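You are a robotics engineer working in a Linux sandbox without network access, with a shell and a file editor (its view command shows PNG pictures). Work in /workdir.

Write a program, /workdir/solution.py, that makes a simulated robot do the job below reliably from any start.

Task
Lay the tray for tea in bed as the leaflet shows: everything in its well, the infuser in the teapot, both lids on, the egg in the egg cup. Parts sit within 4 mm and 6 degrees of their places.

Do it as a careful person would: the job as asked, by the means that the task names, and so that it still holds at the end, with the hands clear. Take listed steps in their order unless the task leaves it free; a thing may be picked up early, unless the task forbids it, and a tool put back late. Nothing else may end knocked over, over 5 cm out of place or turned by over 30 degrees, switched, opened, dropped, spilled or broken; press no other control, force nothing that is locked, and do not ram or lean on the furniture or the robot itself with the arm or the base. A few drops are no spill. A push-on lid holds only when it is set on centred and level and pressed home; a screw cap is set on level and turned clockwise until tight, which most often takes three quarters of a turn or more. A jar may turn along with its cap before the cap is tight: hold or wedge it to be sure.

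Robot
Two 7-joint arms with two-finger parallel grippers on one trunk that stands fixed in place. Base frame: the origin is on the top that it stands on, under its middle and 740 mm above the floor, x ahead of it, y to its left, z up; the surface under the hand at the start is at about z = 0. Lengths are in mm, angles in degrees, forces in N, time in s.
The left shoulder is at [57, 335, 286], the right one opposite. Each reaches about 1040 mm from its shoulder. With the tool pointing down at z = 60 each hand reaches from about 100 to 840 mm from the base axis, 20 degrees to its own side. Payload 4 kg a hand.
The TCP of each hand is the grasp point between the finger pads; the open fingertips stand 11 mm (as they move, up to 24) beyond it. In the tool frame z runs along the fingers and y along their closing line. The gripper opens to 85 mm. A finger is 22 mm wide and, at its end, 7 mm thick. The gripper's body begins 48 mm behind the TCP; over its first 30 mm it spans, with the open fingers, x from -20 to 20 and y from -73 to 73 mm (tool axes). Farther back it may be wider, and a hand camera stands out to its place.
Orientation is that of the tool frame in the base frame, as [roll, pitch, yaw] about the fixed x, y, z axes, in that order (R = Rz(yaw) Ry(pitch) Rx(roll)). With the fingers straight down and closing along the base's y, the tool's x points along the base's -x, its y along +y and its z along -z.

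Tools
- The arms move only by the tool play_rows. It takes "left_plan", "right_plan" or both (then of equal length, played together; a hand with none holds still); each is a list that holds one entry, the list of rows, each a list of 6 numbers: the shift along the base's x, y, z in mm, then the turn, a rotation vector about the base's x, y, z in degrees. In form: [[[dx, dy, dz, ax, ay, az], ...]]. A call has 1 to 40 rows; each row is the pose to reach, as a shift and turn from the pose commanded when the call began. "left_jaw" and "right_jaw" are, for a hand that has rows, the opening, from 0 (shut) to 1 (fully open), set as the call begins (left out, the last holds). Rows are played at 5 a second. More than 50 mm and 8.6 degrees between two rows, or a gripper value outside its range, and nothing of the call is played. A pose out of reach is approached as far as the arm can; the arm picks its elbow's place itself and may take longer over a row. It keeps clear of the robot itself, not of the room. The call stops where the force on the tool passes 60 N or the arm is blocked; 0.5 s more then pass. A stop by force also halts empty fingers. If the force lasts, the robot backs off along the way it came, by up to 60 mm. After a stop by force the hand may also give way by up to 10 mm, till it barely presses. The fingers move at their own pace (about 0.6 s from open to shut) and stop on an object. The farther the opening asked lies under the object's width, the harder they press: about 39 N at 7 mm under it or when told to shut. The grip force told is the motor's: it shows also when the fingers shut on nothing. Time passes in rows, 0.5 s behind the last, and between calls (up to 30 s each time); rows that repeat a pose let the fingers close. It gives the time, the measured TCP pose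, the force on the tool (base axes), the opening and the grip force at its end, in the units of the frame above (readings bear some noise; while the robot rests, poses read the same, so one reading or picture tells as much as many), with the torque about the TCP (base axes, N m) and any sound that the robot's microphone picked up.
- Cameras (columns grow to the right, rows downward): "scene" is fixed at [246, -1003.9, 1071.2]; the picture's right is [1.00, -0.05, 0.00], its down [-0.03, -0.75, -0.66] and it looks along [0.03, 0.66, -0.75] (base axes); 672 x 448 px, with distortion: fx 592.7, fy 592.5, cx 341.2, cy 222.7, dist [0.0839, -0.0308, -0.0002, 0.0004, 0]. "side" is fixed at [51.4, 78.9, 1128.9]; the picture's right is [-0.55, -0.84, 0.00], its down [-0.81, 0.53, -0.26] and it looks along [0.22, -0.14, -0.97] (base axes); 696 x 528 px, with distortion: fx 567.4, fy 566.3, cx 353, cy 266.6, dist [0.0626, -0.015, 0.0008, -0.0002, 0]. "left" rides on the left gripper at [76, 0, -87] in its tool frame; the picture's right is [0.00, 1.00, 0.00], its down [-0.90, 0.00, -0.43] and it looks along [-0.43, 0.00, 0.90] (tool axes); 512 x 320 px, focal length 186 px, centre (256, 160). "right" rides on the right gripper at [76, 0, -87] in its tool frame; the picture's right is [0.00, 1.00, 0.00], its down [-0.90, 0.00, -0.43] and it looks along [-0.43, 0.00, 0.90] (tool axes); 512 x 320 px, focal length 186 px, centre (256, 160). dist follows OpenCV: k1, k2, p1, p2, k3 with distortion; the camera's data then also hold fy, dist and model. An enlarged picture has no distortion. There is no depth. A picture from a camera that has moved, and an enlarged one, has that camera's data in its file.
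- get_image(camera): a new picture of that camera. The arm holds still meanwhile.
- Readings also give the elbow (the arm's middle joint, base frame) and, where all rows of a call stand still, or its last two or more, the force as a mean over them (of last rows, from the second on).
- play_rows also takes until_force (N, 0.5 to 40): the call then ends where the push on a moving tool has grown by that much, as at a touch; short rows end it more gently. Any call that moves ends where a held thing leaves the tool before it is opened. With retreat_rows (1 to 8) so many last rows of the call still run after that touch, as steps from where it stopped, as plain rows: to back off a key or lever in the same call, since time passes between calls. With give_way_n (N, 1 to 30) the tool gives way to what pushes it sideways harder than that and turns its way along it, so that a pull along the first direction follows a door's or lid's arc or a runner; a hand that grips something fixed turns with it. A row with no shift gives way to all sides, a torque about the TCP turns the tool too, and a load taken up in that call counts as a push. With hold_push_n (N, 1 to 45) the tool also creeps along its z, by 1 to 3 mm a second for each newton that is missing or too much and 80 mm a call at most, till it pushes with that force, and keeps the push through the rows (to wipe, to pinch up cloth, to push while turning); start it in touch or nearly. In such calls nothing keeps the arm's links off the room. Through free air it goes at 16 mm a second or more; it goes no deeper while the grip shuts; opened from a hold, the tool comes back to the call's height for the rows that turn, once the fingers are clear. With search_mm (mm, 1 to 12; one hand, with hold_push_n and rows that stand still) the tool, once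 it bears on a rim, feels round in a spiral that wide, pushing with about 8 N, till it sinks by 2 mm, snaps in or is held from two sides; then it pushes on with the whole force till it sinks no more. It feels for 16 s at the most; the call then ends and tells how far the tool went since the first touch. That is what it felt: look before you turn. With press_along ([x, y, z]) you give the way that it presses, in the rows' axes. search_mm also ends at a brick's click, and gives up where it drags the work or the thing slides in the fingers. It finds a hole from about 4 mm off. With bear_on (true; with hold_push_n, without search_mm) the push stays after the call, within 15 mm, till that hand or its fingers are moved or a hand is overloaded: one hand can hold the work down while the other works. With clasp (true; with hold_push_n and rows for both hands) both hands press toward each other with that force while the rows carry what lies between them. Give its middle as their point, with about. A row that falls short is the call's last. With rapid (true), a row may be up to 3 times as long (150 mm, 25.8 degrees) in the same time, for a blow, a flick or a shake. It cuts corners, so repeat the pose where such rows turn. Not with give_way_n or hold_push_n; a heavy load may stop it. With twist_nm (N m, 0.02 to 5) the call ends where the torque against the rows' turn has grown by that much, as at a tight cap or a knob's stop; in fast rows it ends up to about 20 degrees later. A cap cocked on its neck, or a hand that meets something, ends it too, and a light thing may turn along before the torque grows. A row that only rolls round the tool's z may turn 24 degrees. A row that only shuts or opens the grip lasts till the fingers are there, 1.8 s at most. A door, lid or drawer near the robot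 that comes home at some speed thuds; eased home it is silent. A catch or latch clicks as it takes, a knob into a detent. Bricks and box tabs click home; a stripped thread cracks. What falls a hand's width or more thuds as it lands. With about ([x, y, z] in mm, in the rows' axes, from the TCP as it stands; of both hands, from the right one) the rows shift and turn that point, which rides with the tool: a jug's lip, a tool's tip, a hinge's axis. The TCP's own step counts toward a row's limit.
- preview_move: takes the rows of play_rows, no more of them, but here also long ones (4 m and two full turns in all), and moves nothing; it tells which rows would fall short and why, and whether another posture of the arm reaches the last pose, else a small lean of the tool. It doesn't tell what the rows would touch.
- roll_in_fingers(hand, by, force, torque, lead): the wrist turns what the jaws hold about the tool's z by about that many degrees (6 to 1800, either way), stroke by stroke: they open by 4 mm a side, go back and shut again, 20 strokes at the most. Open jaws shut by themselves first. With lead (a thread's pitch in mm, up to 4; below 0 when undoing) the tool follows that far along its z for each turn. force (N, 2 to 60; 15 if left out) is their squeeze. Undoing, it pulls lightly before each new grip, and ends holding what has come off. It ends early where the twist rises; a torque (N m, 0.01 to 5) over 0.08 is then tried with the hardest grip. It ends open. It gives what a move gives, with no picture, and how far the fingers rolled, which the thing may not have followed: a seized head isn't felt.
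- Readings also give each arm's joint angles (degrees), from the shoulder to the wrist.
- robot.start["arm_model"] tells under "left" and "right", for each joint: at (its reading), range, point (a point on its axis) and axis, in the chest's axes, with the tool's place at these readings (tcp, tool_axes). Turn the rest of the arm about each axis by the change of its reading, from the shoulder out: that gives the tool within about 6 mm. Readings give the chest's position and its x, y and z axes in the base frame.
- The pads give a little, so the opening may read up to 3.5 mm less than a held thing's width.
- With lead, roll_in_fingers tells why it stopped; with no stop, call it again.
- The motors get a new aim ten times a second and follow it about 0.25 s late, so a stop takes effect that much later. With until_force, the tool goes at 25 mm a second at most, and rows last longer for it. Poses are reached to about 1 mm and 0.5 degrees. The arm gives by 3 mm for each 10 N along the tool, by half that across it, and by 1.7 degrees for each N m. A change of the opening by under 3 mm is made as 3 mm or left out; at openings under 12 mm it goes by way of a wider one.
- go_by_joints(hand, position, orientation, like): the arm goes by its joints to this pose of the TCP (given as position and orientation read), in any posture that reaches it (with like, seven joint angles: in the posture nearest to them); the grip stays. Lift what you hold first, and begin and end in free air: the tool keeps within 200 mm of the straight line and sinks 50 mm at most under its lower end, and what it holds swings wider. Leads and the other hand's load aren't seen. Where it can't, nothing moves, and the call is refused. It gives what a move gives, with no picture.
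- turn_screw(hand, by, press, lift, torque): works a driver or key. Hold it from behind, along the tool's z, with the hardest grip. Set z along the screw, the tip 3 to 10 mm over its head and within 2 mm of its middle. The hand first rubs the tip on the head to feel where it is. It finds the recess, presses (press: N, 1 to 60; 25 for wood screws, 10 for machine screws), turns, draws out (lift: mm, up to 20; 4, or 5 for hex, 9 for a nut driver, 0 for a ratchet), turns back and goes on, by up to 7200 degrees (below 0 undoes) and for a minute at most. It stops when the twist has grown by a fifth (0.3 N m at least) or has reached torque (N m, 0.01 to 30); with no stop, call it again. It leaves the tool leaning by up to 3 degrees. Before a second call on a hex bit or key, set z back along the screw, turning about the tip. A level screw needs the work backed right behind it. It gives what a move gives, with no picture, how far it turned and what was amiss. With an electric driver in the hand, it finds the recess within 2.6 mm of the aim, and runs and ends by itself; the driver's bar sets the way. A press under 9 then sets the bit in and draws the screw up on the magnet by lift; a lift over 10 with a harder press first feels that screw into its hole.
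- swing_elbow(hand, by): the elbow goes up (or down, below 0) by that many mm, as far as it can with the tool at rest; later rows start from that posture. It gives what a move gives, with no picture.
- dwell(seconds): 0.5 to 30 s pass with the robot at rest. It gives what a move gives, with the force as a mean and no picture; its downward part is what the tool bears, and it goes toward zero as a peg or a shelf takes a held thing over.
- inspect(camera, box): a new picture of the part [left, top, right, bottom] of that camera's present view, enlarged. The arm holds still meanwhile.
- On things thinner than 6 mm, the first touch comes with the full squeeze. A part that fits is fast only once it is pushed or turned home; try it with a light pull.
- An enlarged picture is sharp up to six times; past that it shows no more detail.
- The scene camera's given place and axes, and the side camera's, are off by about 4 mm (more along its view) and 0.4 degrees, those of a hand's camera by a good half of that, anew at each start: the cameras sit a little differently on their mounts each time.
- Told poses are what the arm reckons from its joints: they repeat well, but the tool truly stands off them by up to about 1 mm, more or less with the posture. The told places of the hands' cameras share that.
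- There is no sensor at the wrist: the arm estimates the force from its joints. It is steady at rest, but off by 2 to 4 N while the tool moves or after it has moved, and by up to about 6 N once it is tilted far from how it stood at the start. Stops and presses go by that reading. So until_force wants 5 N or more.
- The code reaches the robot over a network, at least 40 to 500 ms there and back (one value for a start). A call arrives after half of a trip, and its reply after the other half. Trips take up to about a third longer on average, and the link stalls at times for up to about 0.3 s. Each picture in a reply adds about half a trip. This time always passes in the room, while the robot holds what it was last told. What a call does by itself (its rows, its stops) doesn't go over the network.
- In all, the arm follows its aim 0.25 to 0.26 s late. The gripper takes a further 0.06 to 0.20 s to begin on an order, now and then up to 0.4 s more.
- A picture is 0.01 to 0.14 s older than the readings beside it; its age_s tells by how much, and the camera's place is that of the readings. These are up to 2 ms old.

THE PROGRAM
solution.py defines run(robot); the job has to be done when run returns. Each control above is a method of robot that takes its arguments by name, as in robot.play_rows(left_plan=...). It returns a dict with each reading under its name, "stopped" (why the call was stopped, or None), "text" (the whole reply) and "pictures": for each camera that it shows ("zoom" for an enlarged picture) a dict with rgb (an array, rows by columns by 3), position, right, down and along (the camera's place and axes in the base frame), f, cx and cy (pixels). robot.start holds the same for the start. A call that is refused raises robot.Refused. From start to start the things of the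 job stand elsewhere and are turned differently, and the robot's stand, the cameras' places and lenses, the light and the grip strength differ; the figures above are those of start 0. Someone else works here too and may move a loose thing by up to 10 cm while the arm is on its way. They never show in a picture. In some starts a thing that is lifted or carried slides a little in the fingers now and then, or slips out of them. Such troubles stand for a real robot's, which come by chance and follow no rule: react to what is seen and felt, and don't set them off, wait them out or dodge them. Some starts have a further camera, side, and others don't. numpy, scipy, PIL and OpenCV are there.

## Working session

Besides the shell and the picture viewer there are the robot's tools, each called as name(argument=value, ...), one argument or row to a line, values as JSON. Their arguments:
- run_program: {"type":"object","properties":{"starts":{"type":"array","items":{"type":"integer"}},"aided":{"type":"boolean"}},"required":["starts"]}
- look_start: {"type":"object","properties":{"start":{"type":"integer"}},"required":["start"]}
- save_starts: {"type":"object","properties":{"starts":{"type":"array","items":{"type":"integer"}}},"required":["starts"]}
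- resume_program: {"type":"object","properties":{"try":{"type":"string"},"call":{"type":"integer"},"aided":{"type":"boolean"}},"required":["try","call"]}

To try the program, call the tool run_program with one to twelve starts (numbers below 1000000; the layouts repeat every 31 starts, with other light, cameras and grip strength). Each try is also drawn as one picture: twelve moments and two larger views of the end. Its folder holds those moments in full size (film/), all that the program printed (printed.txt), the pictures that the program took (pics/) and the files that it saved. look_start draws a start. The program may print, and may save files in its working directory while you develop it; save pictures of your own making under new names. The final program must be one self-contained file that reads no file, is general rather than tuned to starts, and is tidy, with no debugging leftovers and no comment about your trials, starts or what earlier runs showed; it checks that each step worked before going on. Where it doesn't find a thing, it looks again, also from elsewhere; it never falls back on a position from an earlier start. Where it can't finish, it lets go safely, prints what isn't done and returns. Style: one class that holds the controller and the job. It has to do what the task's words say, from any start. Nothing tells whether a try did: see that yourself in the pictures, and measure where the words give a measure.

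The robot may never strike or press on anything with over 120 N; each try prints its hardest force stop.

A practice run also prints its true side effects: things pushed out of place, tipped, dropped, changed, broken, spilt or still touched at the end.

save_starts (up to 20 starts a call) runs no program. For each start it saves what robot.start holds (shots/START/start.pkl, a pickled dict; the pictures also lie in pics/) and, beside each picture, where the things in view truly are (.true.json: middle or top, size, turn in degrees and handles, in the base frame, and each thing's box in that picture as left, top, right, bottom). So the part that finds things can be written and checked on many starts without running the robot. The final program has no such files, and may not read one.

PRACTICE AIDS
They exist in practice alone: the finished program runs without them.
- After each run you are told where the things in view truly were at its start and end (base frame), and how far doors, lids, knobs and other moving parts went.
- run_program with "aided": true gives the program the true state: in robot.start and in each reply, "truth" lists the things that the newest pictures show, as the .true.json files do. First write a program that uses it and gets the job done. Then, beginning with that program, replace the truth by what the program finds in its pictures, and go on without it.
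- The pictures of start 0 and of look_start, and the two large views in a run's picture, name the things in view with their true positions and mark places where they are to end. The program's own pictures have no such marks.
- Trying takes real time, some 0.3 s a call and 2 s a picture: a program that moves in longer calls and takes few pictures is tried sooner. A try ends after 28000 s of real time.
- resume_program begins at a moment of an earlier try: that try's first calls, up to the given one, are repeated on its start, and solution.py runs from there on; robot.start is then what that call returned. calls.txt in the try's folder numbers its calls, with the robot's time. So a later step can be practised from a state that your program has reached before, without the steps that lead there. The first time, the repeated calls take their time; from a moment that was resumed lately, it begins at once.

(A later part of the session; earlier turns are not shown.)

```bash
cd /workdir && cat src/c_shapes.py src/d_things.py
```

```text
# ------------------------------------------------------------------ shapes

CELL, RIM = 0.25, 30


def shape(profile=(), tubes=(), boxes=(), holes=(), wires=()):
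    """A solid: a turned profile (r, z) with tubes (x, y, z, r), or boxes with round holes.

    The profile runs from the axis out along the foot, up the outside and back
    to the axis. Wires are further edges, as lines through points.
    """
    solid = Record(profile=np.array(profile, float), boxes=boxes, holes=holes, field=None)
    runs = [spaced(tube, 2.5) for tube in tubes]
    solid.balls = np.vstack(runs + [np.empty((0, 4))])
    solid.runs = np.vstack([unit(np.gradient(run[:, :3], axis=0)) for run in runs] + [np.empty((0, 3))])
    lines = [spaced(wire, 5) for wire in wires]
    solid.wires = np.vstack([np.c_[line, unit(np.gradient(line, axis=0))] for line in lines]
                            + [np.empty((0, 6))])
    if len(profile):
        radius, height = solid.profile.max(axis=0)
        corners = np.array([(-radius, -radius, 0), (radius, radius, height)])
        mask = np.zeros((int((radius + RIM) / CELL), int((height + 2 * RIM) / CELL)), np.uint8)
        cv2.fillPoly(mask, [np.int32((solid.profile + (0, RIM))[:, ::-1] / CELL + 0.5)], 1)
        outside, inside = (cv2.distanceTransform(part, cv2.DIST_L2, cv2.DIST_MASK_PRECISE)
                           for part in (1 - mask, mask))
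        solid.field = (outside - inside + mask) * CELL
        sides = unit(np.diff(solid.profile, axis=0))
        solid.normals = np.c_[sides[:, 1], -sides[:, 0]]
        solid.creases = np.sum(sides[:-1] * sides[1:], axis=1) < np.cos(np.radians(38))
        solid.skin = np.vstack([solid.balls] + [
            np.c_[circle(0, 0, z, r, int(r / 2) + 2), np.zeros(int(r / 2) + 2)]
            for r, z in spaced(solid.profile[:solid.profile[:, 1].argmax() + 1], 10)])
        solid.rings = np.array([(vertex, angle) for vertex, (r, _) in enumerate(solid.profile[1:-1])
                                for angle in np.linspace(0, 360, int(2 * r) + 6, endpoint=False)])
    else:
        corners = np.vstack([to_base(pose, np.array(list(product(*zip(-half, half))))) for pose, half in boxes])
    solid.low, solid.high = corners.min(axis=0), corners.max(axis=0)
    solid.middle = (solid.low + solid.high) / 2
    solid.size = max([norm(solid.high - solid.middle), *(norm(solid.balls[:, :3] - solid.middle) + solid.balls[:, 3])])
    return solid


def box(low, high, pose=np.eye(4)):
    low, high = np.array(low, float), np.array(high, float)
    return pose @ frame((low + high) / 2), (high - low) / 2


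def circle(x, y, z, radius, count=145):
    return (x, y, z) + radius * heading(np.linspace(0, 360, count))


def core_distance(solid, points):
    """How far points in its own frame lie outside a solid, tubes aside."""
    if solid.field is not None:
        cells = np.stack([np.hypot(points[..., 0], points[..., 1]), points[..., 2] + RIM], axis=-1) / CELL
        held = np.clip(cells, 0, np.array(solid.field.shape) - 1)
        near = solid.field[tuple(np.moveaxis(np.int32(held + 0.5), -1, 0))]
        return np.where(near > 0, np.hypot(near, norm(cells - held) * CELL), near)
    beyond = np.array([np.abs(to_own(pose, points)) - half for pose, half in solid.boxes])
    near = np.min(norm(np.maximum(beyond, 0)) + np.minimum(beyond.max(axis=-1), 0), axis=0)
    for x, y, floor, radius in solid.holes:
        near = np.maximum(near, np.minimum(radius - norm(points[..., :2] - (x, y)), points[..., 2] - floor))
    return near


def distance(solid, pose, balls):
    """How far each ball lies from a solid at a pose; only roughly where that is far."""
    points = to_own(pose, balls[:, :3])
    result = norm(points - solid.middle) - solid.size - balls[:, 3]
    near = result < 40
    if near.any():
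        own = np.c_[points[near], balls[near, 3]]
        result[near] = core_distance(solid, own[:, :3]) - own[:, 3]
        if len(solid.balls):
            result[near] = np.minimum(result[near], gap(own, solid.balls))
    return result


def behind_balls(points, eye, balls):
    """Which points the balls hide from the eye."""
    rays, offsets = unit(points - eye), balls[:, :3] - eye
    along = rays @ offsets.T
    miss = np.sum(offsets ** 2, axis=1) - along ** 2 - balls[:, 3] ** 2
    entry = along - np.sqrt(np.maximum(-miss, 0))
    return np.any((miss < 0) & (along > 0) & (entry < norm(points - eye)[:, None]), axis=1)


def behind(solid, points, eye, margin):
    """Which points the solid, grown by a margin, hides from the eye (all in its frame)."""
    hidden = behind_balls(points, eye, solid.balls + (0, 0, 0, margin))
    rays = unit(eye - points) + 1e-9
    grown = max(margin, 0)
    walls = (np.array([solid.low - grown, solid.high + grown])[:, None] - points) / rays
    enter = np.maximum(walls.min(axis=0).max(axis=1), 0)
    leave = np.minimum(walls.max(axis=0).min(axis=1), norm(eye - points))
    through = (leave > enter) & ~hidden
    if through.any():
        steps = enter[through, None] + (leave - enter)[through, None] * np.linspace(0.01, 1, 36) ** 1.3
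        samples = points[through, None] + steps[..., None] * rays[through, None]
        hidden[through] = core_distance(solid, samples).min(axis=1) < margin
    return hidden


def turned_outline(solid, eye):
    """Points and directions along the rims and the silhouette of a turned profile."""
    vertex, outward = np.int32(solid.rings[:, 0]), heading(solid.rings[:, 1])
    r, z = solid.profile[vertex + 1].T
    sight = np.c_[outward @ eye - r, eye[2] - z]
    before, after = (np.sum(sight * solid.normals[vertex + side], axis=1) > 0 for side in (0, 1))
    rings = np.c_[outward * r[:, None] + UP * z[:, None], np.cross(UP, outward)]
    lines = [rings[(before != after) | (before & solid.creases[vertex])]]
    for start, end, normal in zip(solid.profile, solid.profile[1:], solid.normals):
        level, reach = normal @ (start - (0, eye[2])), normal[0] * norm(eye[:2])
        count = round(norm(end - start) / 3)
        if abs(level) < abs(reach) and count:
            r, z = (start + np.outer((np.arange(count) + 0.5) / count, end - start)).T
            for outward in heading(azimuth(eye) + np.degrees(np.arccos(level / reach)) * np.array([-1, 1])):
                direction = normal[0] * UP - normal[1] * outward
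                lines.append(np.c_[np.outer(r, outward) + np.outer(z, UP), np.tile(direction, (count, 1))])
    return np.vstack(lines)


def outline(solid, eye, part):
    """The edges of a solid that show from the eye, as rows of point and direction.

    The part is "body", "tubes" or "all". Everything is in the solid's frame.
    """
    lines = [solid.wires]
    if part != "tubes" and solid.field is not None:
        lines.append(turned_outline(solid, eye))
    if part != "body":
        aside = unit(np.cross(solid.runs, solid.balls[:, :3] - eye)) * solid.balls[:, 3:]
        lines += [np.c_[solid.balls[:, :3] + side * aside, solid.runs] for side in (-1, 1)]
    lines = np.vstack(lines)
    return lines[~behind(solid, lines[:, :3], eye, -0.45)]


# ------------------------------------------------------------------ things

WELL_FLOOR, DECK = 6.5, 14.0
WELLS = {"teapot": (-62, 46, 47.5), "milk jug": (68, 66, 27.5), "sugar pot": (135, 62, 30.5),
         "cup": (88, -52, 43.5), "egg cup": (-30, -66, 22.5), "timer": (-115, -66, 17.5)}


def lid(radius, spigot):
    return shape([(0, 0), (spigot, 0), (spigot, 7), (radius, 7), (radius, 10), (radius * .6, 14), (7, 16),
                  (7, 21), (10, 22), (10, 29), (8, 31), (0, 31)])


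SHAPES = {
    "teapot": shape(
        [(0, 0), (45, 0), (46, 1), (46, 12), (52, 20), (56, 32), (56, 50), (50, 64), (35, 84), (33.5, 86), (33.5, 92),
         (30.5, 92), (30.5, 84), (47, 63), (53, 50), (53, 32), (43, 12), (43, 4), (0, 4)],
        [[(49, 0, 70, 5), (74, 0, 75, 5), (87, 0, 64, 5), (87, 0, 44, 5), (81, 0, 38, 5), (57, 0, 31, 5)],
         [(-57, 0, 39, 12), (-72, 0, 47, 9), (-77, 0, 73, 7), (-88, 0, 86, 6)]]),
    "infuser": shape([(0, 0), (27, 0), (27, 52), (34, 52), (34, 55), (25, 55), (25, 2), (0, 2)]),
    "teapot lid": lid(34, 24),
    "sugar pot": shape([(0, 0), (27, 0), (29, 2), (29, 50), (26, 50), (26, 4), (0, 4)]),
    "milk jug": shape(
        [(0, 0), (24, 0), (26, 2), (26, 35), (22.3, 56), (24, 68), (21, 68), (19.3, 56), (23, 35), (23, 4), (0, 4)],
        [[(0, 23, 57, 3.3), (0, 41, 57, 3.3), (0, 45, 51, 3.3), (0, 45, 32, 3.3), (0, 40, 26, 3.3), (0, 26, 22, 3.3)]]),
    "sugar lid": lid(29, 24),
    "timer": shape([(0, 0), (16, 0), (16, 7), (1, 7), (1, 71), (16, 71), (16, 78), (0, 78)],
                   [[(*12 * heading(a)[:2], z, 2.2) for z in (7, 71)] for a in (0, 120, 240)]),
    "egg cup": shape([(0, 0), (21, 0), (21, 8), (13, 10), (13, 16), (23, 28), (25, 45), (22.5, 45), (20, 30),
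                      (10, 21), (0, 20)]),
    "egg": shape([(20.5 * np.sin(a) * (1 + .12 * np.cos(a)), 27 - 27 * np.cos(a)) for a in np.linspace(0, np.pi, 19)]),
    "cup": shape(
        [(0, 0), (40, 0), (42, 2), (42, 68), (39, 68), (39, 5), (0, 5)],
        [[(0, 42, 56, 4), (0, 61, 56, 4), (0, 67, 50, 4), (0, 67, 26, 4), (0, 61, 20, 4), (0, 42, 16, 4)]]),
    "egg ring": shape([(0, 0), (19, 0), (19, 12), (15, 12), (15, 1), (0, 1)]),
    "tray": shape(
        boxes=[box((-180, -120, 0), (180, 120, DECK)), box((-180, -120, 0), (-172, 120, 36)),
               box((172, -120, 0), (180, 120, 36)), box((-180, -120, 0), (180, -112, 30)),
               box((-180, 112, 0), (180, 120, 30))],
        holes=[(x, y, WELL_FLOOR, r) for x, y, r in WELLS.values()],
        wires=[circle(x, y, z, r) for x, y, r in WELLS.values() for z in (WELL_FLOOR, DECK)]
        + [[(-165, y, 30), (165, y, 30)] for y in (-120, -112, 112, 120)]
        + [[(x, -110, 36), (x, 110, 36)] for x in (-180, -172, 172, 180)]),
    "leaflet": shape(
        boxes=[box((-210, 0, 0), (210, 5, 301), frame((0, -97, 5), turn(X * -30.7))),
               box((-210, -96, 0), (210, 97, 5)), box((-200, 30, 0), (200, 97, 205))],
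        wires=[[(-210, -97, 5), (210, -97, 5)], [(-210, 57, 264), (210, 57, 264)],
               [(-210, -97, 5), (-210, 57, 264)], [(210, -97, 5), (210, 57, 264)]]),
}


def part(host, seat, sink, hold, colour, rim, period=0, leans=30, offset=0):
    """What the job needs to know of a part.

    host, seat: what it goes on or in, and its place in that thing's frame.
    sink: how deep it goes into its seat.
    hold: the height of the grasp on it, its width there, how far the fingertips
        reach past that point, and the opening that the fingers come with.
    colour: its chroma (see there), and the spread of that.
    rim: the height and radius of its plainest round edge.
    period: the turn after which it looks the same again; 0 if it is round.
    leans: how far the fingers may lean from its axis.
    offset: how far from its axis it is held, if it is pinched by its wall.
    """
    return Record(host=host, seat=frame(seat), sink=sink, height=hold[0], width=hold[1], depth=hold[2],
                  opening=hold[3], colour=np.array(colour), rim=rim, period=period, leans=leans, offset=offset)


def well(name):
    return "tray", (*WELLS[name][:2], 6), DECK - 6


WHITE = (-.18, .44, 0), (.06, .10, .7)
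PARTS = {  # in the leaflet's order
    "teapot": part(*well("teapot"), (89, 69, 4.5, 85), ((-.49, .29, -.9), (.10, .15, .7)), (92, 32), 360, leans=20),
    "infuser": part("teapot", (0, 0, 40), 52, (53.5, 67, 4.5, 85), ((-.20, .50, -.2), (.08, .13, 1)), (55, 34)),
    "teapot lid": part("infuser", (0, 0, 48), 7, (26, 20, 6, 44), ((-.38, .38, .1), (.07, .10, .5)), (10, 34)),
    "sugar pot": part(*well("sugar pot"), (41, 57, 10, 80), WHITE, (50, 27.5), 360, leans=40),
    "milk jug": part(*well("milk jug"), (65, 47.5, 9, 72), WHITE, (68, 22.5), 360),
    "sugar lid": part("sugar pot", (0, 0, 43), 7, (26, 20, 6, 44), WHITE, (10, 29)),
    "timer": part(*well("timer"), (74, 31.5, 8, 56), ((.60, .39, -.9), (.22, .15, .6)), (78, 16), 120),
    "egg cup": part(*well("egg cup"), (41, 51, 9, 74), ((-.55, .87, -1.1), (.18, .15, .7)), (45, 24), leans=40),
    "egg": part("egg cup", (0, 0, 20), 25, (24, 40.5, 4.5, 62), ((.13, .09, -.3), (.08, .08, .3)), (25, 21), leans=40),
    "cup": part(*well("cup"), (57, 6, 11, 30), ((.13, -.74, -.6), (.12, .35, .6)), (68, 40.5), 360, offset=40.5),
}
LOOKS = {**PARTS, "egg ring": Record(colour=np.array(WHITE), rim=(16, 17), period=0)}
TABLE_SIZE, TABLE_COLOUR = np.array([800, 1200]), np.array([(.08, .27, -.9), (.09, .13, .6)])


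def grips(name, pose):
    """The ways to hold a part that stands or lies at a pose: (lean, tool pose in the part's frame)."""
    spec = PARTS[name]
    leans = range(-spec.leans, spec.leans + 1, 10) if tilt(pose) < 45 else (-65, -55, -45, -35, 35, 45, 55, 65)
    first = azimuth(pose[2, :3]) if tilt(pose) > 45 else 0
    for side, lean, offset in product(range(0, 360, 15), leans, {spec.offset, -spec.offset}):
        rotation = tool_rotation(first + side, lean)
        point = UP * spec.height + rotation @ (0, offset, spec.depth - fingertip(spec.width))
        closing, pointing = pose[2, :3] @ rotation[:, 1:]
        if abs(closing) < (0.45 if tilt(pose) < 45 else 0.1) and pointing < -0.4:
            yield lean, frame(point, rotation)
```

```bash
cd /workdir && cat src/e_vision.py src/f_finding.py
```

```text
# ------------------------------------------------------------------ vision

TAPS = 24


def project(view, points):
    """Where points show in a view, in pixels from the first pixel's centre, and how deep."""
    own = to_own(view.camera, points)
    depth = np.maximum(own[..., 2], 1.0)
    return view.f * own[..., :2] / depth[..., None] + view.centre, depth


def in_picture(view, pixels, border=2):
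    return np.all((pixels >= border) & (pixels <= np.array(view.image.shape[1::-1]) - 1 - border), axis=-1)


def sample(image, pixels):
    """The image at these pixels, an array of any shape with two columns."""
    flat = np.float32(pixels).reshape(-1, pixels.shape[-2], 2)
    rows = [cv2.remap(image, flat[first:first + 30000], None, cv2.INTER_LINEAR, borderMode=cv2.BORDER_REPLICATE)
            for first in range(0, len(flat), 30000)]
    return np.concatenate(rows).reshape(pixels.shape[:-1] + image.shape[2:])


def unhidden(view, points, others):
    """Which points neither the robot nor another thing hides in a view."""
    eye = view.camera[:3, 3]
    free = in_picture(view, project(view, points)[0]) & ~behind_balls(points, eye, view.robot)
    for solid, pose in others:
        if free.any():
            own, own_eye = to_own(pose, points[free]), to_own(pose, eye)
            if behind_balls(own, own_eye, np.r_[solid.middle, solid.size][None]).any():
                free[free] = ~behind(solid, own, own_eye, 0.8)
    return free


def edges_near(solid, pose, view, others, reach, part):
    """The edges that a view shows across the outline of a solid, up to reach to each side.

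    For each point of the outline: the strength and place of the edges on its
    normal, and how far it moves along that normal with a step of the pose.
    """
    eye = view.camera[:3, 3]
    lines = outline(solid, to_own(pose, eye), part)
    points, directions = to_base(pose, lines[:, :3]), lines[:, 3:] @ pose[:3, :3].T
    across = np.cross(directions, unit(points - eye))
    keep = unhidden(view, points, others) & (norm(across) > 0.2)
    if not keep.any():
        return None
    points, directions, across = points[keep], directions[keep], unit(across[keep])
    pixels, depth = project(view, points)
    normal = project(view, points + across)[0] - pixels
    tangent = unit(project(view, points + directions)[0] - pixels)
    pitch = np.median(depth) / view.f
    offsets = np.linspace(-reach, reach, 2 * TAPS + 1)
    strip = sample(view.image, pixels[:, None, None] + normal[:, None, None] * offsets[:, None]
                   + tangent[:, None, None] * np.arange(-2, 3)[:, None, None] * max(0.9, 0.5 / pitch))
    blur = max(0.7 * pitch * TAPS / reach, 0.8)
    level = norm(gaussian_filter1d(strip.mean(axis=1), 2 * blur, axis=1, mode="nearest")) + 25
    slope = norm(gaussian_filter1d(strip.mean(axis=1), blur, axis=1, order=1, mode="nearest")) * blur * 2.5
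    skew = norm(gaussian_filter1d(strip[:, 3:].mean(axis=1) - strip[:, :2].mean(axis=1), blur, axis=1, mode="nearest"))
    contrast = np.maximum(slope - 0.4 * skew, 0) / level
    left, mid, right = slope[:, :-2], slope[:, 1:-1], slope[:, 2:]
    peak = (mid > left) & (mid >= right)
    strength = np.pad(peak * contrast[:, 1:-1] / (contrast[:, 1:-1] + 0.05), ((0, 0), (1, 1)))
    fraction = np.pad(peak * (right - left) / np.maximum(4 * mid - 2 * left - 2 * right, 1e-6), ((0, 0), (1, 1)))
    lever = np.radians(np.cross(points - to_base(pose, solid.middle), across))
    return Record(strength=strength, place=offsets + fraction * reach / TAPS, motion=np.c_[across, lever],
                  pitch=np.full(len(points), pitch), points=points)


def gather(solid, pose, views, others, reach, part="all"):
    found = [edges for view in views if (edges := edges_near(solid, pose, view, others, reach, part))]
    return Record(**{key: np.concatenate([vars(edges)[key] for edges in found])
                     for key in vars(found[0])}) if found else None


def nearest_edges(edges, step, slack):
    """For each point of the outline after a step: how well its best edge backs it, and where that lies."""
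    miss = (edges.place - (edges.motion @ step)[:, None]) / np.hypot(slack, 0.6 * edges.pitch)[:, None]
    backing = edges.strength * np.exp(-0.5 * miss ** 2)
    best = np.arange(len(miss)), backing.argmax(axis=1)
    return backing[best], edges.place[best]


def best_step(edges, reach, spread, origin):
    """Searches, by ever narrower draws, for the step that lays the outline on the most edges."""
    random = np.random.default_rng(0)
    width = reach / 14 + 0.5 * np.median(edges.pitch)
    offsets = np.linspace(-reach, reach, 2 * TAPS + 1)
    backing = np.zeros((len(edges.place), 2 * TAPS + 3), np.float32)
    for lag in range(-8, 9):
        spill = np.roll(np.pad(edges.strength, ((0, 0), (9, 9))), lag, axis=1)[:, 8:-8]
        backing = np.maximum(backing, spill * np.exp(-0.5 * (lag * (offsets[1] - offsets[0]) / width) ** 2))
    backing[:, [0, -1]] = 0
    rows = random.permutation(len(backing))[:400]
    motion = edges.motion[rows]
    stiffness = motion.T @ motion / len(rows)
    mean, cover = np.zeros(6), np.linalg.inv(np.diag(spread ** -2.0) + stiffness * (3.5 / reach) ** 2)
    for count in (1500, 600, 400, 400, 300, 300):
        steps = np.vstack([mean, mean + random.standard_normal((count, 6)) @ np.linalg.cholesky(cover).T])
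        taps = np.int32(np.clip(steps @ motion.T * TAPS / reach + TAPS + 1.5, 0, 2 * TAPS + 2))
        score = backing[rows, taps].mean(axis=1) - 0.004 * np.sum(((steps - origin) / spread) ** 2, axis=1)
        elite = steps[np.argsort(-score)[:24]]
        mean = elite[0]
        cover = (elite - mean).T @ (elite - mean) / len(elite) + 0.05 * cover
    return mean


def fit(solid, guess, views, others, reach, spread, part="all"):
    """Lays the outline of a solid on the edges in the views, starting from a guess.

    It looks reach mm to each side; spread is how far the guess may be off along
    and about each axis. The result holds the pose, the score (0 to 1: how much
    of the outline is backed by edges) and the weight of the evidence.
    """
    pose, spread, searching = guess, np.array(spread, float), True
    for _ in range(6):
        edges = gather(solid, pose, views, others, reach, part)
        if edges is None or len(edges.place) < 15:
            return Record(pose=guess, score=0.0, count=0, weight=np.zeros((6, 6)))
        about = to_base(pose, solid.middle)
        origin = step_between(pose, guess, about)
        step = best_step(edges, reach, spread, origin) if searching else np.zeros(6)
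        for slack in np.array([1, .7, .5, .5]) * (reach / 10 if searching else 0.3):
            backing, place = nearest_edges(edges, step, slack)
            trust = backing / (0.15 + 0.3 * edges.pitch) ** 2 * min(1, 25 / len(place))
            weight = (edges.motion.T * trust) @ edges.motion
            step = np.linalg.solve(weight + np.diag(spread ** -2.0),
                                   edges.motion.T @ (trust * place) + origin / spread ** 2)
        pose = nudged(pose, step, about)
        if not searching:
            break
        finest = 1.2 + 2 * edges.pitch.max()
        searching, reach = reach > 1.5 * finest, max(reach / 2.2, finest)
    return Record(pose=pose, score=nearest_edges(edges, step, 0.3)[0].mean(), count=len(place), weight=weight)


# ----------------------------------------------------------------- finding

WHOLE_TOP = (-100, -800, 780, 680)
LOOSE = (5, 5, 4, 10, 10, 6)


def chroma(view, colours):
    """Log red/green, log blue/green and log green, against the tray's in the same camera."""
    return np.log(colours + 4) @ np.float32([[1, 0, 0], [-1, -1, 1], [0, 1, 0]]) - np.float32(view.balance)


def likeness(chromas, colour):
    return np.exp(-0.25 * np.sum(((chromas - colour[0]) / colour[1]) ** 2, axis=-1))


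def top_view(views, z, area, cell, others, measure):
    """The mean over the views of a measure, on the level plane at a height.

    Rows run along x and columns along y, over an area (x0, y0, x1, y1). Views
    from straight above count most; where none sees the plane, the mean is 0.
    """
    axes = [np.arange(area[axis], area[axis + 2], cell) for axis in (0, 1)]
    grid = np.stack(np.meshgrid(*axes, [z], indexing="ij"), axis=-1)[:, :, 0].astype(float)
    total, weights = 0, np.full(grid.shape[:2] + (1,), 0.02, np.float32)
    for view in views:
        coarse = cv2.resize(grid, None, fx=cell / 12, fy=cell / 12)
        points = coarse.reshape(-1, 3)
        weight = unit(view.camera[:3, 3] - points)[:, 2] ** 6 * unhidden(view, points, others)
        weight = cv2.erode(np.float32(weight).reshape(coarse.shape[:2]), np.ones((3, 3)))
        weight = cv2.resize(weight, grid.shape[1::-1])[..., None]
        to_picture = np.array([[view.f, 0, view.centre[0]], [0, view.f, view.centre[1]], [0, 0, 1]]) \
            @ view.camera[:3, :3].T @ np.c_[Y * cell, X * cell, grid[0, 0] - view.camera[:3, 3]]
        picture = cv2.warpPerspective(view.image, to_picture, grid.shape[1::-1], borderMode=cv2.BORDER_REPLICATE,
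                                      flags=cv2.INTER_LINEAR | cv2.WARP_INVERSE_MAP)
        total, weights = total + weight * measure(view, picture), weights + weight
    return np.float32(total / weights), grid


def edge_field(picture):
    """Edge strength times the cosine and sine of twice the edge's angle."""
    picture = cv2.GaussianBlur(picture, (0, 0), 0.6)
    along_x, along_y = (cv2.Sobel(picture, -1, *order) / 4 for order in ((0, 1), (1, 0)))
    field = np.stack([np.sum(along_x ** 2 - along_y ** 2, axis=2), np.sum(2 * along_x * along_y, axis=2)], axis=2)
    size = np.sqrt(norm(field))
    return field / (size * (size + 0.08 * (norm(picture) + 25)) + 1e-6)[..., None]


def ring_response(field, radius, cell):
    """How well a circle about each cell lies on edges."""
    span = np.arange(-int(radius / cell) - 3, int(radius / cell) + 4) * cell
    x, y = np.meshgrid(span, span, indexing="ij")
    ring = np.exp(-0.5 * ((np.hypot(x, y) - radius) / 1.8) ** 2)
    angle = 2 * np.arctan2(y, x)
    return sum(cv2.filter2D(field[..., index], -1, np.float32(ring * wave(angle) / ring.sum()))
               for index, wave in enumerate((np.cos, np.sin)))


def find_tray(views):
    """The pose at which the tray's six wells lie best on round edges."""
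    field, grid = top_view(views, DECK, WHOLE_TOP, 2, [], lambda view, picture: edge_field(picture))
    rings = [ring_response(field, radius, 2) for _, _, radius in WELLS.values()]
    best = []
    for yaw in np.arange(-180, 180, 2):
        shifts = np.int32(np.round(np.array(list(WELLS.values())) * (1, 1, 0) @ turn(UP * yaw).T / 2))
        score = sum(np.roll(ring, -shift[:2], axis=(0, 1)) for ring, shift in zip(rings, shifts))
        best.append((score.max(), yaw, grid.reshape(-1, 3)[score.argmax()]))
    _, yaw, place = max(best, key=lambda entry: entry[0])
    return fit(SHAPES["tray"], standing(place * (1, 1, 0), yaw), views, [], 8, (4, 4, .5, .1, .1, 2))


def mount_errors(tray, views):
    """The errors of the hand cameras' mounts and of the tray's pose, from how the views disagree."""
    about, sights = to_base(tray, SHAPES["tray"].middle), []
    for view in views:
        seen = fit(SHAPES["tray"], tray, [view], [], 9, (8, 8, 12, 1.5, 1.5, 1.5))
        if seen.count > 250 and seen.score > 0.45:
            rotation = view.camera[:3, :3]
            lever = np.radians(np.cross(rotation.T, about - view.camera[:3, 3]).T)
            effect = np.block([[rotation, lever], [np.zeros((3, 3)), rotation]])
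            noise = np.linalg.inv(seen.weight + 1e-3 * np.eye(6)) + (effect * np.repeat([.1, .002], 3)) @ effect.T
            model = np.hstack([np.eye(6)] + [-effect * (view.hand == hand) for hand in HANDS])
            sights.append((model, np.linalg.inv(noise), step_between(tray, seen.pose, about), view.hand))
    prior = np.diag(np.r_[20, 20, .3, .05, .05, 5, np.tile([2, 2, 4, .25, .25, .25], 2)] ** -2.0)
    expected = np.r_[step_between(tray, standing(tray[:3, 3] * (1, 1, 0), azimuth(tray[:, 0])), about), np.zeros(12)]
    trust = np.ones(len(sights))
    for _ in range(5):
        errors = np.linalg.solve(prior + sum(t * m.T @ w @ m for t, (m, w, _, _) in zip(trust, sights)),
                                 prior @ expected + sum(t * m.T @ w @ s for t, (m, w, s, _) in zip(trust, sights)))
        trust = np.array([1 / (1 + (s - m @ errors) @ w @ (s - m @ errors) / 20) for m, w, s, _ in sights])
    return Record(tray=nudged(tray, errors[:6], about), hands=[hand for *_, hand in sights],
                  mounts={hand: frame(step[:3], turn(step[3:])) for hand, step in zip(HANDS, errors[6:].reshape(2, 6))})


def deck_chroma(tray, views):
    """The chroma that these views give the tray's bamboo."""
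    points = np.array(list(product(range(-160, 161, 10), range(-100, 101, 10), [DECK])))
    points = to_base(tray, points[core_distance(SHAPES["tray"], points) < 0.5])
    colours = [sample(view.image, project(view, points)[0])[unhidden(view, points, [])] for view in views]
    return chroma(Record(balance=0), np.median(np.vstack(colours), axis=0))


def best_rectangle(inside, grid, size, yaws):
    """Where a rectangle is best filled by high values and bordered by low ones."""
    cell = grid[1, 0, 0] - grid[0, 0, 0]
    span = np.arange(-int(norm(size) / 2 / cell) - 5, int(norm(size) / 2 / cell) + 6) * cell
    offsets = np.stack(np.meshgrid(span, span, [0], indexing="ij"), axis=-1)[:, :, 0]
    best = []
    for yaw in yaws:
        beyond = np.max(np.abs(offsets @ turn(UP * yaw))[..., :2] - size / 2, axis=-1)
        kernel = np.clip(-beyond / cell, -1, 1) * (np.abs(beyond) < 25)
        score = cv2.filter2D(inside, -1, np.float32(kernel), borderType=cv2.BORDER_CONSTANT)
        best.append((score.max(), yaw, grid.reshape(-1, 3)[score.argmax()]))
    _, yaw, place = max(best, key=lambda entry: entry[0])
    return standing(place, yaw)


def find_table_and_leaflet(tray, views):
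    """The middle of the table's top, and the leaflet that faces the robot from behind the tray."""
    bare, grid = top_view(views, 0, WHOLE_TOP, 4, [], lambda view, picture: np.where(
        likeness(chroma(view, picture), TABLE_COLOUR) > 0.3, 1, -1)[..., None])
    table = best_rectangle(bare[..., 0], grid, TABLE_SIZE, [0])[:2, 3]
    beyond_tray = (grid[..., 0] > tray[0, 3] + 110) & np.all(np.abs(grid[..., :2] - table) < TABLE_SIZE / 2, axis=-1)
    guess = best_rectangle(-bare[..., 0] * beyond_tray, grid, np.array([420, 193]), range(-120, -59, 3))
    return table, fit(SHAPES["leaflet"], guess, views, [], 20, (10, 10, .5, .1, .1, 3))


def colour_match(name, pose, views, others):
    """How well the pictures show a part's colour within its outline, from 0 to 1."""
    matches = [np.zeros(1)]
    for view in views:
        points = outline(SHAPES[name], to_own(pose, view.camera[:3, 3]), "body")[:, :3]
        points = to_base(pose, points + 0.2 * (points.mean(axis=0) - points))
        colours = sample(view.image, project(view, points)[0])[unhidden(view, points, others)]
        matches.append(likeness(chroma(view, colours), LOOKS[name].colour))
    return np.concatenate(matches).mean()


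def turned_to_fit(name, pose, views, others):
    """The pose, turned about the part's axis till its handle or posts lie on edges."""
    def backing(yaw):
        edges = gather(SHAPES[name], pose @ standing((0, 0, 0), yaw), views, others, 6, "tubes")
        return 0 if edges is None else nearest_edges(edges, np.zeros(6), 1.3)[0].sum() / (len(edges.place) + 20)
    return pose @ standing((0, 0, 0), max(range(-LOOKS[name].period // 2, LOOKS[name].period // 2, 4), key=backing))


def measure(name, guess, views, others, reach=10, spread=LOOSE):
    """Fits a part near a guess; its merit tells how well both outline and colour agree."""
    solid = SHAPES[name]
    seen = fit(solid, guess, views, others, reach, spread, "body")
    seen.colour = colour_match(name, seen.pose, views, others)
    seen.merit = seen.score * min(1, 0.2 + 1.6 * seen.colour)
    return seen


def with_yaw(name, pose, views, others):
    """The pose of a part whose body is found, with its turn about its axis measured."""
    if not len(SHAPES[name].balls):
        return pose
    return fit(SHAPES[name], turned_to_fit(name, pose, views, others), views, others, 4, (1, 1, 1, 2, 2, 4)).pose


def nearest_views(views, point, count=3):
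    """The views that show a point most nearly from above."""
    showing = [view for view in views if in_picture(view, project(view, point)[0], 0)]
    return sorted(showing, key=lambda view: -unit(view.camera[:3, 3] - point)[2])[:count]


def sightings(name, views, area, others, count=5):
    """The likeliest places of a standing part within an area, each fitted."""
    height, radius = LOOKS[name].rim
    maps, grid = top_view(views, height + 4, area, 2, others, lambda view, picture: np.dstack(
        [edge_field(picture), likeness(chroma(view, picture), LOOKS[name].colour)]))
    colour = cv2.blur(maps[..., 2], (int(0.7 * radius),) * 2)
    score = (ring_response(maps, radius, 2) + 0.1) * (0.1 + np.minimum(colour, 0.6))
    peaks = np.argwhere((score == maximum_filter(score, 9)) & (score > 0.03))
    found = []
    for peak in sorted(map(tuple, peaks), key=lambda peak: -score[peak])[:count]:
        guess = frame(grid[peak] - UP * height)
        found.append(measure(name, guess, nearest_views(views, grid[peak]), others))
    return found


def overlap(name, pose, rival, rival_pose):
    """Whether two things would stand in each other."""
    axis = to_base(pose, np.outer((.2, .5, .8), UP * SHAPES[name].high[2]))
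    rival_axis = to_base(rival_pose, np.outer((.2, .5, .8), UP * SHAPES[rival].high[2]))
    return norm(axis[:, None, :2] - rival_axis[:, :2]).min() < 0.7 * (LOOKS[name].rim[1] + LOOKS[rival].rim[1])


def find_parts(names, views, area, known):
    """The poses of those parts that the views show, apart from each other and from the known things."""
    others = [(SHAPES[name], pose) for name, pose in known.items()]
    offers = [(seen, name) for name in names for seen in sightings(name, views, area, others)]
    found = {}
    for seen, name in sorted(offers, key=lambda offer: -offer[0].merit):
        if seen.merit > 0.3 and name not in found and not any(
                overlap(name, seen.pose, rival, pose) for rival, pose in {**known, **found}.items()
                if rival in LOOKS and {name, rival} != {"egg", "egg ring"}):
            found[name] = with_yaw(name, seen.pose, nearest_views(views, seen.pose[:3, 3]), others)
    return found
```

```bash
cd /workdir && cat src/h_class.py dev/x6.py; cat dev/lib.py
```

```text
# ----------------------------------------------------------------- the job

TILE = (104, 0, 408, 190)
HOVER = 70
PARKS = {"left": frame((260, 330, 400), tool_rotation(0)), "right": frame((240, -460, 400), tool_rotation(0))}
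SURVEY = {  # x, y, z, side, lean
    "left": [(200, 330, 330, 0, -10), (350, 300, 330, 0, 0), (530, 300, 330, 0, 0), (500, 60, 330, 0, 0),
             (200, 60, 330, 0, -10), (330, -50, 260, 0, 0), (290, -50, 260, 180, 0)],
    "right": [(190, -460, 330, 0, -10), (350, -430, 330, 0, 0), (530, -430, 330, 0, 0), (530, -200, 330, 0, 0),
              (200, -170, 330, 0, -10), (330, -50, 260, 0, 0), (290, -50, 260, 180, 0)]}


class TeaTray:
    """Holds the controller, what is known of the room, and the job.

    A step that goes wrong raises RuntimeError, after which the part is looked
    for again and the step is tried anew.
    """

    def __init__(self, robot):
        self.robot = robot
        self.readings, self.tools = {}, {}
        self.note(robot.start)
        self.arms = {hand: arm_model(robot.start, hand) for hand in HANDS}
        self.mounts = {hand: np.eye(4) for hand in HANDS}
        self.balances = {hand: np.zeros(3) for hand in HANDS}
        self.resting = {hand: self.body(hand) for hand in HANDS}
        self.parked = set()
        self.bounds, self.fixtures = Record(far=680, left=435, right=-565), MAST
        self.things = {}
        self.load = None
        self.label_read = False

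    # -- controller

    def note(self, reply):
        self.readings.update(reply)
        for hand in HANDS:
            if hand + "_position" in reply:
                rotation = Rotation.from_euler("xyz", reply[hand + "_orientation"], degrees=True)
                self.tools[hand] = frame(reply[hand + "_position"], rotation.as_matrix())
        if self.load:
            self.things[self.load.name] = self.tools[self.load.hand] @ inverse(self.load.grip)
        return reply.get("stopped")

    def angles(self, hand):
        return np.array(self.readings[hand + "_joint angles"], float)

    def width(self, hand):
        return int(np.clip(round(self.readings[hand + "_gripper_width"]), 0, OPEN))

    def play(self, hand, path, **options):
        """Moves the tool through these poses; returns why it was stopped, if it was."""
        start = self.tools[hand]
        while path:
            rows = [step_between(start, pose) for pose in path[:40]]
            count = next((index + 1 for index, row in enumerate(rows) if norm(row[3:]) > 160), len(rows))
            plan = {hand + "_plan": [[row.tolist() for row in rows[:count]]]}
            if stopped := self.note(self.robot.play_rows(**plan, **options)):
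                return stopped
            start, path = path[count - 1], path[count:]
        return None

    def move(self, hand, path):
        """Moves the tool through poses in free air."""
        if stopped := self.play(hand, path):
            raise RuntimeError(f"the {hand} arm was stopped: {stopped}")
        if path and norm(path[-1][:3, 3] - self.tools[hand][:3, 3]) > 6:
            raise RuntimeError(f"the {hand} arm fell short")

    def set_jaw(self, hand, width):
        self.play(hand, [self.tools[hand]], **{hand + "_jaw": min(width / OPEN, 1.0)})

    def swing_to(self, hand, tool, angles):
        orientation = Rotation.from_matrix(tool[:3, :3]).as_euler("xyz", degrees=True)
        if stopped := self.note(self.robot.go_by_joints(
                hand=hand, position=tool[:3, 3].tolist(), orientation=orientation.tolist(), like=angles.tolist())):
            raise RuntimeError(f"the {hand} arm was stopped: {stopped}")

    def lens(self, hand, tool):
        """The whole view, without a picture, of a hand's camera at a tool pose."""
        shot = self.robot.start["pictures"][hand]
        return Record(camera=tool @ HAND_CAMERA @ self.mounts[hand], f=shot["f"],
                      centre=np.array([shot["cx"], shot["cy"]]))

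    def view(self, hand, shot):
        axes = Rotation.from_matrix(np.transpose([shot["right"], shot["down"], shot["along"]])).as_matrix()
        told = frame(shot["position"], axes)
        tool = told @ inverse(HAND_CAMERA)
        fingers = placed(tool, hand_balls(self.width(hand)))
        robot = np.vstack([fingers[fingers[:, 3] < 23] + (0, 0, 0, 1.2), self.arms[hand].pillar,
                           *arm_balls(self.arms[hand], self.angles(hand)), self.body(other(hand)), self.fixtures])
        return Record(hand=hand, tool=tool, image=np.float32(shot["rgb"]), told=told, camera=told @ self.mounts[hand],
                      f=shot["f"], centre=np.array([shot["cx"], shot["cy"]]) - 0.5,
                      robot=robot[norm(robot[:, :3] - told[:3, 3]) > robot[:, 3] + 10], balance=self.balances[hand])

    def picture(self, hand, point=None, radius=None):
        """A view of all that shows above the fingers, or enlarged round a point."""
        window = TILE
        if point is not None:
            lens = self.lens(hand, self.tools[hand])
            pixel, depth = project(lens, point)
            half = np.clip(1.1 * radius * lens.f / depth / lens.centre[1], 1 / 6, 1) * lens.centre
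            pixel = np.clip(pixel, half, 2 * lens.centre - half)
            window = np.r_[pixel - half, pixel + half]
        reply = self.robot.inspect(camera=hand, box=[int(round(edge)) for edge in window])
        view = self.view(hand, reply["pictures"]["zoom"])
        self.tools[hand] = view.tool
        self.note({})
        return view

    # -- keeping clear

    def body(self, hand):
        """Balls that cover a whole arm as it stands."""
        arm = self.arms[hand]
        return np.vstack([arm.pillar, *arm_balls(arm, self.angles(hand)),
                          placed(self.tools[hand], hand_balls(self.width(hand)))])

    def others(self, *names):
        return [(SHAPES[name], pose) for name, pose in self.things.items() if name not in names]

    def room_gap(self, balls, ignore=()):
        """How far each ball lies from the top, the walls, the shelf, the pillars and the things."""
        (x, y, z, radius), bounds = balls.T, self.bounds
        flat = np.min([z - 6, bounds.far - x, bounds.left - y, np.maximum(y - bounds.right, bounds.far - 400 - x)], axis=0)
        return np.min([flat - radius, gap(balls, self.fixtures)]
                      + [distance(solid, pose, balls) for solid, pose in self.others(*ignore)], axis=0)

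    def hand_gaps(self, tools, width, ignore=()):
        """For each tool pose, how far the hand keeps from the room."""
        balls = np.vstack([placed(tool, hand_balls(width)) for tool in tools])
        pillars = np.vstack([arm.pillar for arm in self.arms.values()])
        return np.minimum(self.room_gap(balls, ignore), gap(balls, pillars)).reshape(len(tools), -1).min(axis=1)

    def track_gap(self, hand, track, width, ignore=()):
        """How far an arm and its hand keep from everything along a track of joint angles."""
        arm, hands, links, nearest = self.arms[hand], [], [], np.inf
        for angles in track:
            upper, fore = arm_balls(arm, angles)
            hands.append(placed(forward(arm, angles)[2], hand_balls(width)))
            links += [upper[2:], fore]
            nearest = min(nearest, gap(hands[-1], np.vstack([arm.pillar, upper])).min())
        balls = np.vstack(hands + links)
        return min(nearest, self.room_gap(balls, ignore).min(), gap(balls, self.resting[other(hand)]).min())

    def load_gap(self, name, poses, ignore=()):
        """How far a part keeps from the room at these poses."""
        balls = np.vstack([placed(pose, SHAPES[name].skin) for pose in poses])
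        pillars = np.vstack([arm.pillar for arm in self.arms.values()])
        return min(self.room_gap(balls, (name, *ignore)).min(), gap(balls, pillars).min())

    def clear_end(self, hand, angles, path, width, margin, ignore=()):
        """The joint angles at the end of a path, if the arm can follow it and keep clear."""
        track = follow(self.arms[hand], angles, path)
        return track[-1] if track and self.track_gap(hand, track, width, ignore) > margin else None

    def clear_swing(self, hand, start, end):
        """Whether the arm can go by its joints from one posture straight to another."""
        track = np.linspace(start, end, int(np.abs(end - start).max() / 6) + 2)
        line = np.array([forward(self.arms[hand], angles)[2][:3, 3] for angles in track])
        stray = norm(line[:, None] - np.linspace(line[0], line[-1], 30)).min(axis=1).max()
        return (stray < 180 and line[:, 2].min() > min(line[[0, -1], 2]) - 40
                and self.track_gap(hand, track[1:], self.width(hand)) > 12)

    def travel(self, hand, target):
        """Takes the empty hand to a pose, elbow up; returns False if there is no clear way."""
        arm, width, tool, angles = self.arms[hand], self.width(hand), self.tools[hand], self.angles(hand)
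        wanted = posture(arm, target)
        if wanted is None or self.track_gap(hand, [wanted], width) < 8:
            return False
        margin = min(12, self.track_gap(hand, [angles], width) - 1.5)
        end = self.clear_end(hand, angles, straight(tool, target, 25), width, margin) if margin > 5 else None
        if end is not None and norm(forward(arm, end)[0][3] - forward(arm, wanted)[0][3]) < 45 \
                and np.abs(end - wanted).max() < 50:
            self.take_turn(hand)
            self.move(hand, straight(tool, target))
            return True
        for height, by_park in product((210, 290, 370), (False, True)):
            up, over = (at_height(pose, max(pose[2, 3], height)) for pose in (tool, target))
            stops = [PARKS[hand]] * by_park + [over]
            postures = [self.clear_end(hand, angles, straight(tool, up, 25), width, margin)]
            postures += [posture(arm, stop) for stop in stops]
            if any(each is None for each in postures) \
                    or not all(self.clear_swing(hand, *pair) for pair in zip(postures, postures[1:])) \
                    or self.clear_end(hand, postures[-1], straight(over, target, 25), width, 7) is None:
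                continue
            self.take_turn(hand)
            if up[2, 3] > tool[2, 3]:
                self.move(hand, straight(tool, up))
            for stop, like in zip(stops, postures[1:]):
                self.swing_to(hand, stop, like)
            if over[2, 3] > target[2, 3]:
                self.move(hand, straight(self.tools[hand], target))
            return True
        return False

    def take_turn(self, hand):
        """Only one arm at a time is away from its parking place."""
        if hand in self.parked:
            self.park(other(hand))
            self.parked.remove(hand)

    def park(self, hand):
        if hand not in self.parked:
            if not self.travel(hand, PARKS[hand]):
                raise RuntimeError(f"the {hand} arm has no clear way back")
            self.resting[hand] = self.body(hand)
            self.parked.add(hand)

    # -- looking

    def look_from(self, point, sides, incline, reach, others):
        """Takes a camera to where it sees a point from one of these azimuths; returns its hand, or None."""
        options = []
        for side in sides:
            eye = point + reach * (heading(side) * np.sin(np.radians(incline)) + UP * np.cos(np.radians(incline)))
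            if any(behind(solid, to_own(pose, point[None]), to_own(pose, eye), 8)[0] for solid, pose in others):
                continue
            for hand, twist, lean in product(HANDS, (0, -40, 40, -80, 80, -130, 130, 180), (0, -20, 20, 45)):
                rotation = tool_rotation(side + twist, lean)
                tool = frame(eye - rotation @ HAND_CAMERA[:3, 3], rotation)
                column, row = project(self.lens(hand, tool), point)[0]
                if abs(column - 256) > 130 or not 55 < row < 150 or (angles := posture(self.arms[hand], tool)) is None:
                    continue
                effort = np.abs(angles - self.angles(hand))[[1, 3, 4, 5, 6]].max() + 50 * (hand in self.parked)
                effort += 0.2 * norm(point - self.arms[hand].shoulder) + 0.3 * abs(angles[6]) + 0.2 * abs(column - 256)
                options.append((effort + 0.5 * abs(lean), hand, tool, angles, eye))
        for _, hand, tool, angles, eye in sorted(options, key=lambda option: option[0])[:60]:
            robot = np.vstack([self.arms[hand].pillar, *arm_balls(self.arms[hand], angles), self.resting[other(hand)], MAST])
            if not behind_balls(point[None], eye, robot + (0, 0, 0, 12))[0] and self.travel(hand, tool):
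                return hand
        return None

    def survey_views(self, stations):
        views = []
        for hand in HANDS:
            for x, y, z, side, lean in stations[hand]:
                if self.travel(hand, frame((x, y, z), tool_rotation(side, lean))):
                    views.append(self.picture(hand))
        return views

    def survey(self):
        """Finds the tray, calibrates both hand cameras on it, and finds all else."""
        first_views = [self.view(hand, self.robot.start["pictures"][hand]) for hand in HANDS]
        for hand in HANDS:
            self.move(hand, straight(self.tools[hand], at_height(self.tools[hand], 340)))
            self.resting[hand] = self.body(hand)
        for hand in HANDS:
            self.park(hand)
        views = self.survey_views(SURVEY)
        tray = find_tray(views)
        errors = mount_errors(tray.pose, views)
        self.things["tray"], self.mounts = errors.tray, errors.mounts
        for view in views + first_views:
            view.camera = view.told @ self.mounts[view.hand]
        for hand in HANDS:
            self.balances[hand][:] = deck_chroma(errors.tray, [view for view in views if view.hand == hand])
        table, leaflet = find_table_and_leaflet(errors.tray, views + first_views)
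        (far, left), right = table + TABLE_SIZE / 2, table[1] - TABLE_SIZE[1] / 2
        self.bounds = Record(far=far, left=left, right=right)
        self.fixtures = np.vstack([MAST, (far - 65, left - 70, 55, 75)])
        for view in views:
            view.robot = np.vstack([view.robot, self.fixtures[-1]])
        self.things["leaflet"] = leaflet.pose
        self.things.update(find_parts(LOOKS, views, (far - 800, right, far, left), self.things))


def run(robot):
    TeaTray(robot).work()


def run(robot):
    import sys,json,time; sys.stdout=open("log.txt","w",buffering=1); np.set_printoptions(precision=1,suppress=True,linewidth=170)
    job=TeaTray(robot); shots=[]; old=job.picture
    def picture(hand,*a,tag='',**k):
        v=old(hand,*a,**k); shots.append(dict(hand=hand,tool=v.tool.tolist(),width=job.width(hand),tag=tag)); return v
    job.picture=picture
    job.survey(); print(job.readings['time'],job.bounds,{n:p[:3,3] for n,p in job.things.items()})
    for n in list(PARTS)+['egg ring']:
        pose=job.things[n]; S=SHAPES[n]; c=to_base(pose,S.middle); a=azimuth(pose[:,0])+(90 if n=='teapot' else 0)
        for side,inc in ((0,55),(60,28),(120,50),(180,58),(240,33),(300,45))[:2 if n=='egg ring' else 6]:
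            for reach in(200,260,330):
                t=time.time(); h=job.look_from(c,[a+side+d for d in(0,-15,15)],inc,reach+(60 if n=='teapot' else 0),job.others(n))
                if h: break
            print(n,side,h,reach,job.readings['time'],'%.1f'%(time.time()-t),job.angles(h) if h else '')
            if h: picture(h,c,S.size*(.95 if n in('teapot','cup') else .9),tag=n)
    json.dump(dict(shots=shots,things={n:p.tolist() for n,p in job.things.items()},mounts={h:m.tolist() for h,m in job.mounts.items()},truth={t['name']:t for t in robot.start.get('truth',[])}),open('shots.json','w'))
import sys,glob,json,time,os
sys.path.insert(0,'/workdir/dev')
from common import load,truth,pic,sheet
for _f in sorted(glob.glob('/workdir/src/[a-g]_*.py')): exec(compile(open(_f).read(),_f,'exec'))
np.set_printoptions(precision=2,suppress=True,linewidth=170)
NAMES={'teapot':'small green teapot','infuser':'steel infuser','teapot lid':'green teapot lid','sugar pot':'white sugar pot','milk jug':'white milk jug','sugar lid':'white sugar lid','timer':'red sand timer','egg cup':'blue egg cup','egg':'boiled egg','cup':'yellow cup','tray':'bamboo bed tray','leaflet':'tea tray leaflet'}
OFF={'milk jug':9,'cup':14.5}
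def true_pose(T,n):
    t=T[NAMES[n]]; return standing(t['centre'],t['yaw'])@frame((0,-OFF.get(n,0),-t['size'][2]/2))
def mkview(path,width=None,err=np.eye(4)):
    p=pic(path); R=np.stack([p['right'],p['down'],p['along']],1); u,_,v=np.linalg.svd(R); cam=frame(p['position'],u@v)
    tool=cam@inverse(HAND_CAMERA)
    return Record(image=np.float32(p['rgb']),camera=cam@err,told=cam,f=p['f'],centre=np.array([p['cx'],p['cy']])-.5,robot=placed(tool,hand_balls(85. if width is None else width))+(0,0,0,1.5),tool=tool,path=path)
def overlay(view,items,others=(),k=2,crop=None,part='all',gain=1):
    im=cv2.resize(np.uint8(np.clip(view.image[:,:,::-1]*gain,0,255)),None,fx=k,fy=k,interpolation=cv2.INTER_CUBIC); allp=[]
    for i,(solid,pose) in enumerate(items):
        L=outline(solid,to_own(pose,view.camera[:3,3]),part); P=to_base(pose,L[:,:3]); P=P[unhidden(view,P,list(others)+items[:i]+items[i+1:])]
        for u in (project(view,P)[0]+.5)*k-.5: cv2.circle(im,tuple(np.int32(u*16)),int(9*k/2),(255,0,255),-1,cv2.LINE_AA,4); allp.append(u)
    if crop and allp:
        a=np.int32(np.maximum(np.min(allp,0)-crop,0)); b=np.int32(np.max(allp,0)+crop); im=im[a[1]:b[1],a[0]:b[0]]
    return im
def survey(run):
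    d=json.load(open(run+'/shots.json')); fs=sorted(glob.glob(run+'/pics/*zoom.png')); V=[]
    for f,s in zip(fs,d['shots']):
        v=mkview(f[:-4]); v.hand=s['hand']; v.tool=np.array(s['tool']); V.append(v)
    return V,d['truth']
RUNS=sorted(glob.glob('/workdir/runs/009_*')+glob.glob('/workdir/runs/010_*'),key=lambda r:int(r.split('start')[1]))
def adj(pose,about):
    "maps a step in pose's own axes (about its origin) to a base step about a point"
    R=pose[:3,:3]; d=about-pose[:3,3]; K=np.array([[0,d[2],-d[1]],[-d[2],0,d[0]],[d[1],-d[0],0]])
    return np.block([[R,K@R*np.pi/180],[np.zeros((3,3)),R]])
def own(step): return frame(step[:3],turn(step[3:]))
```

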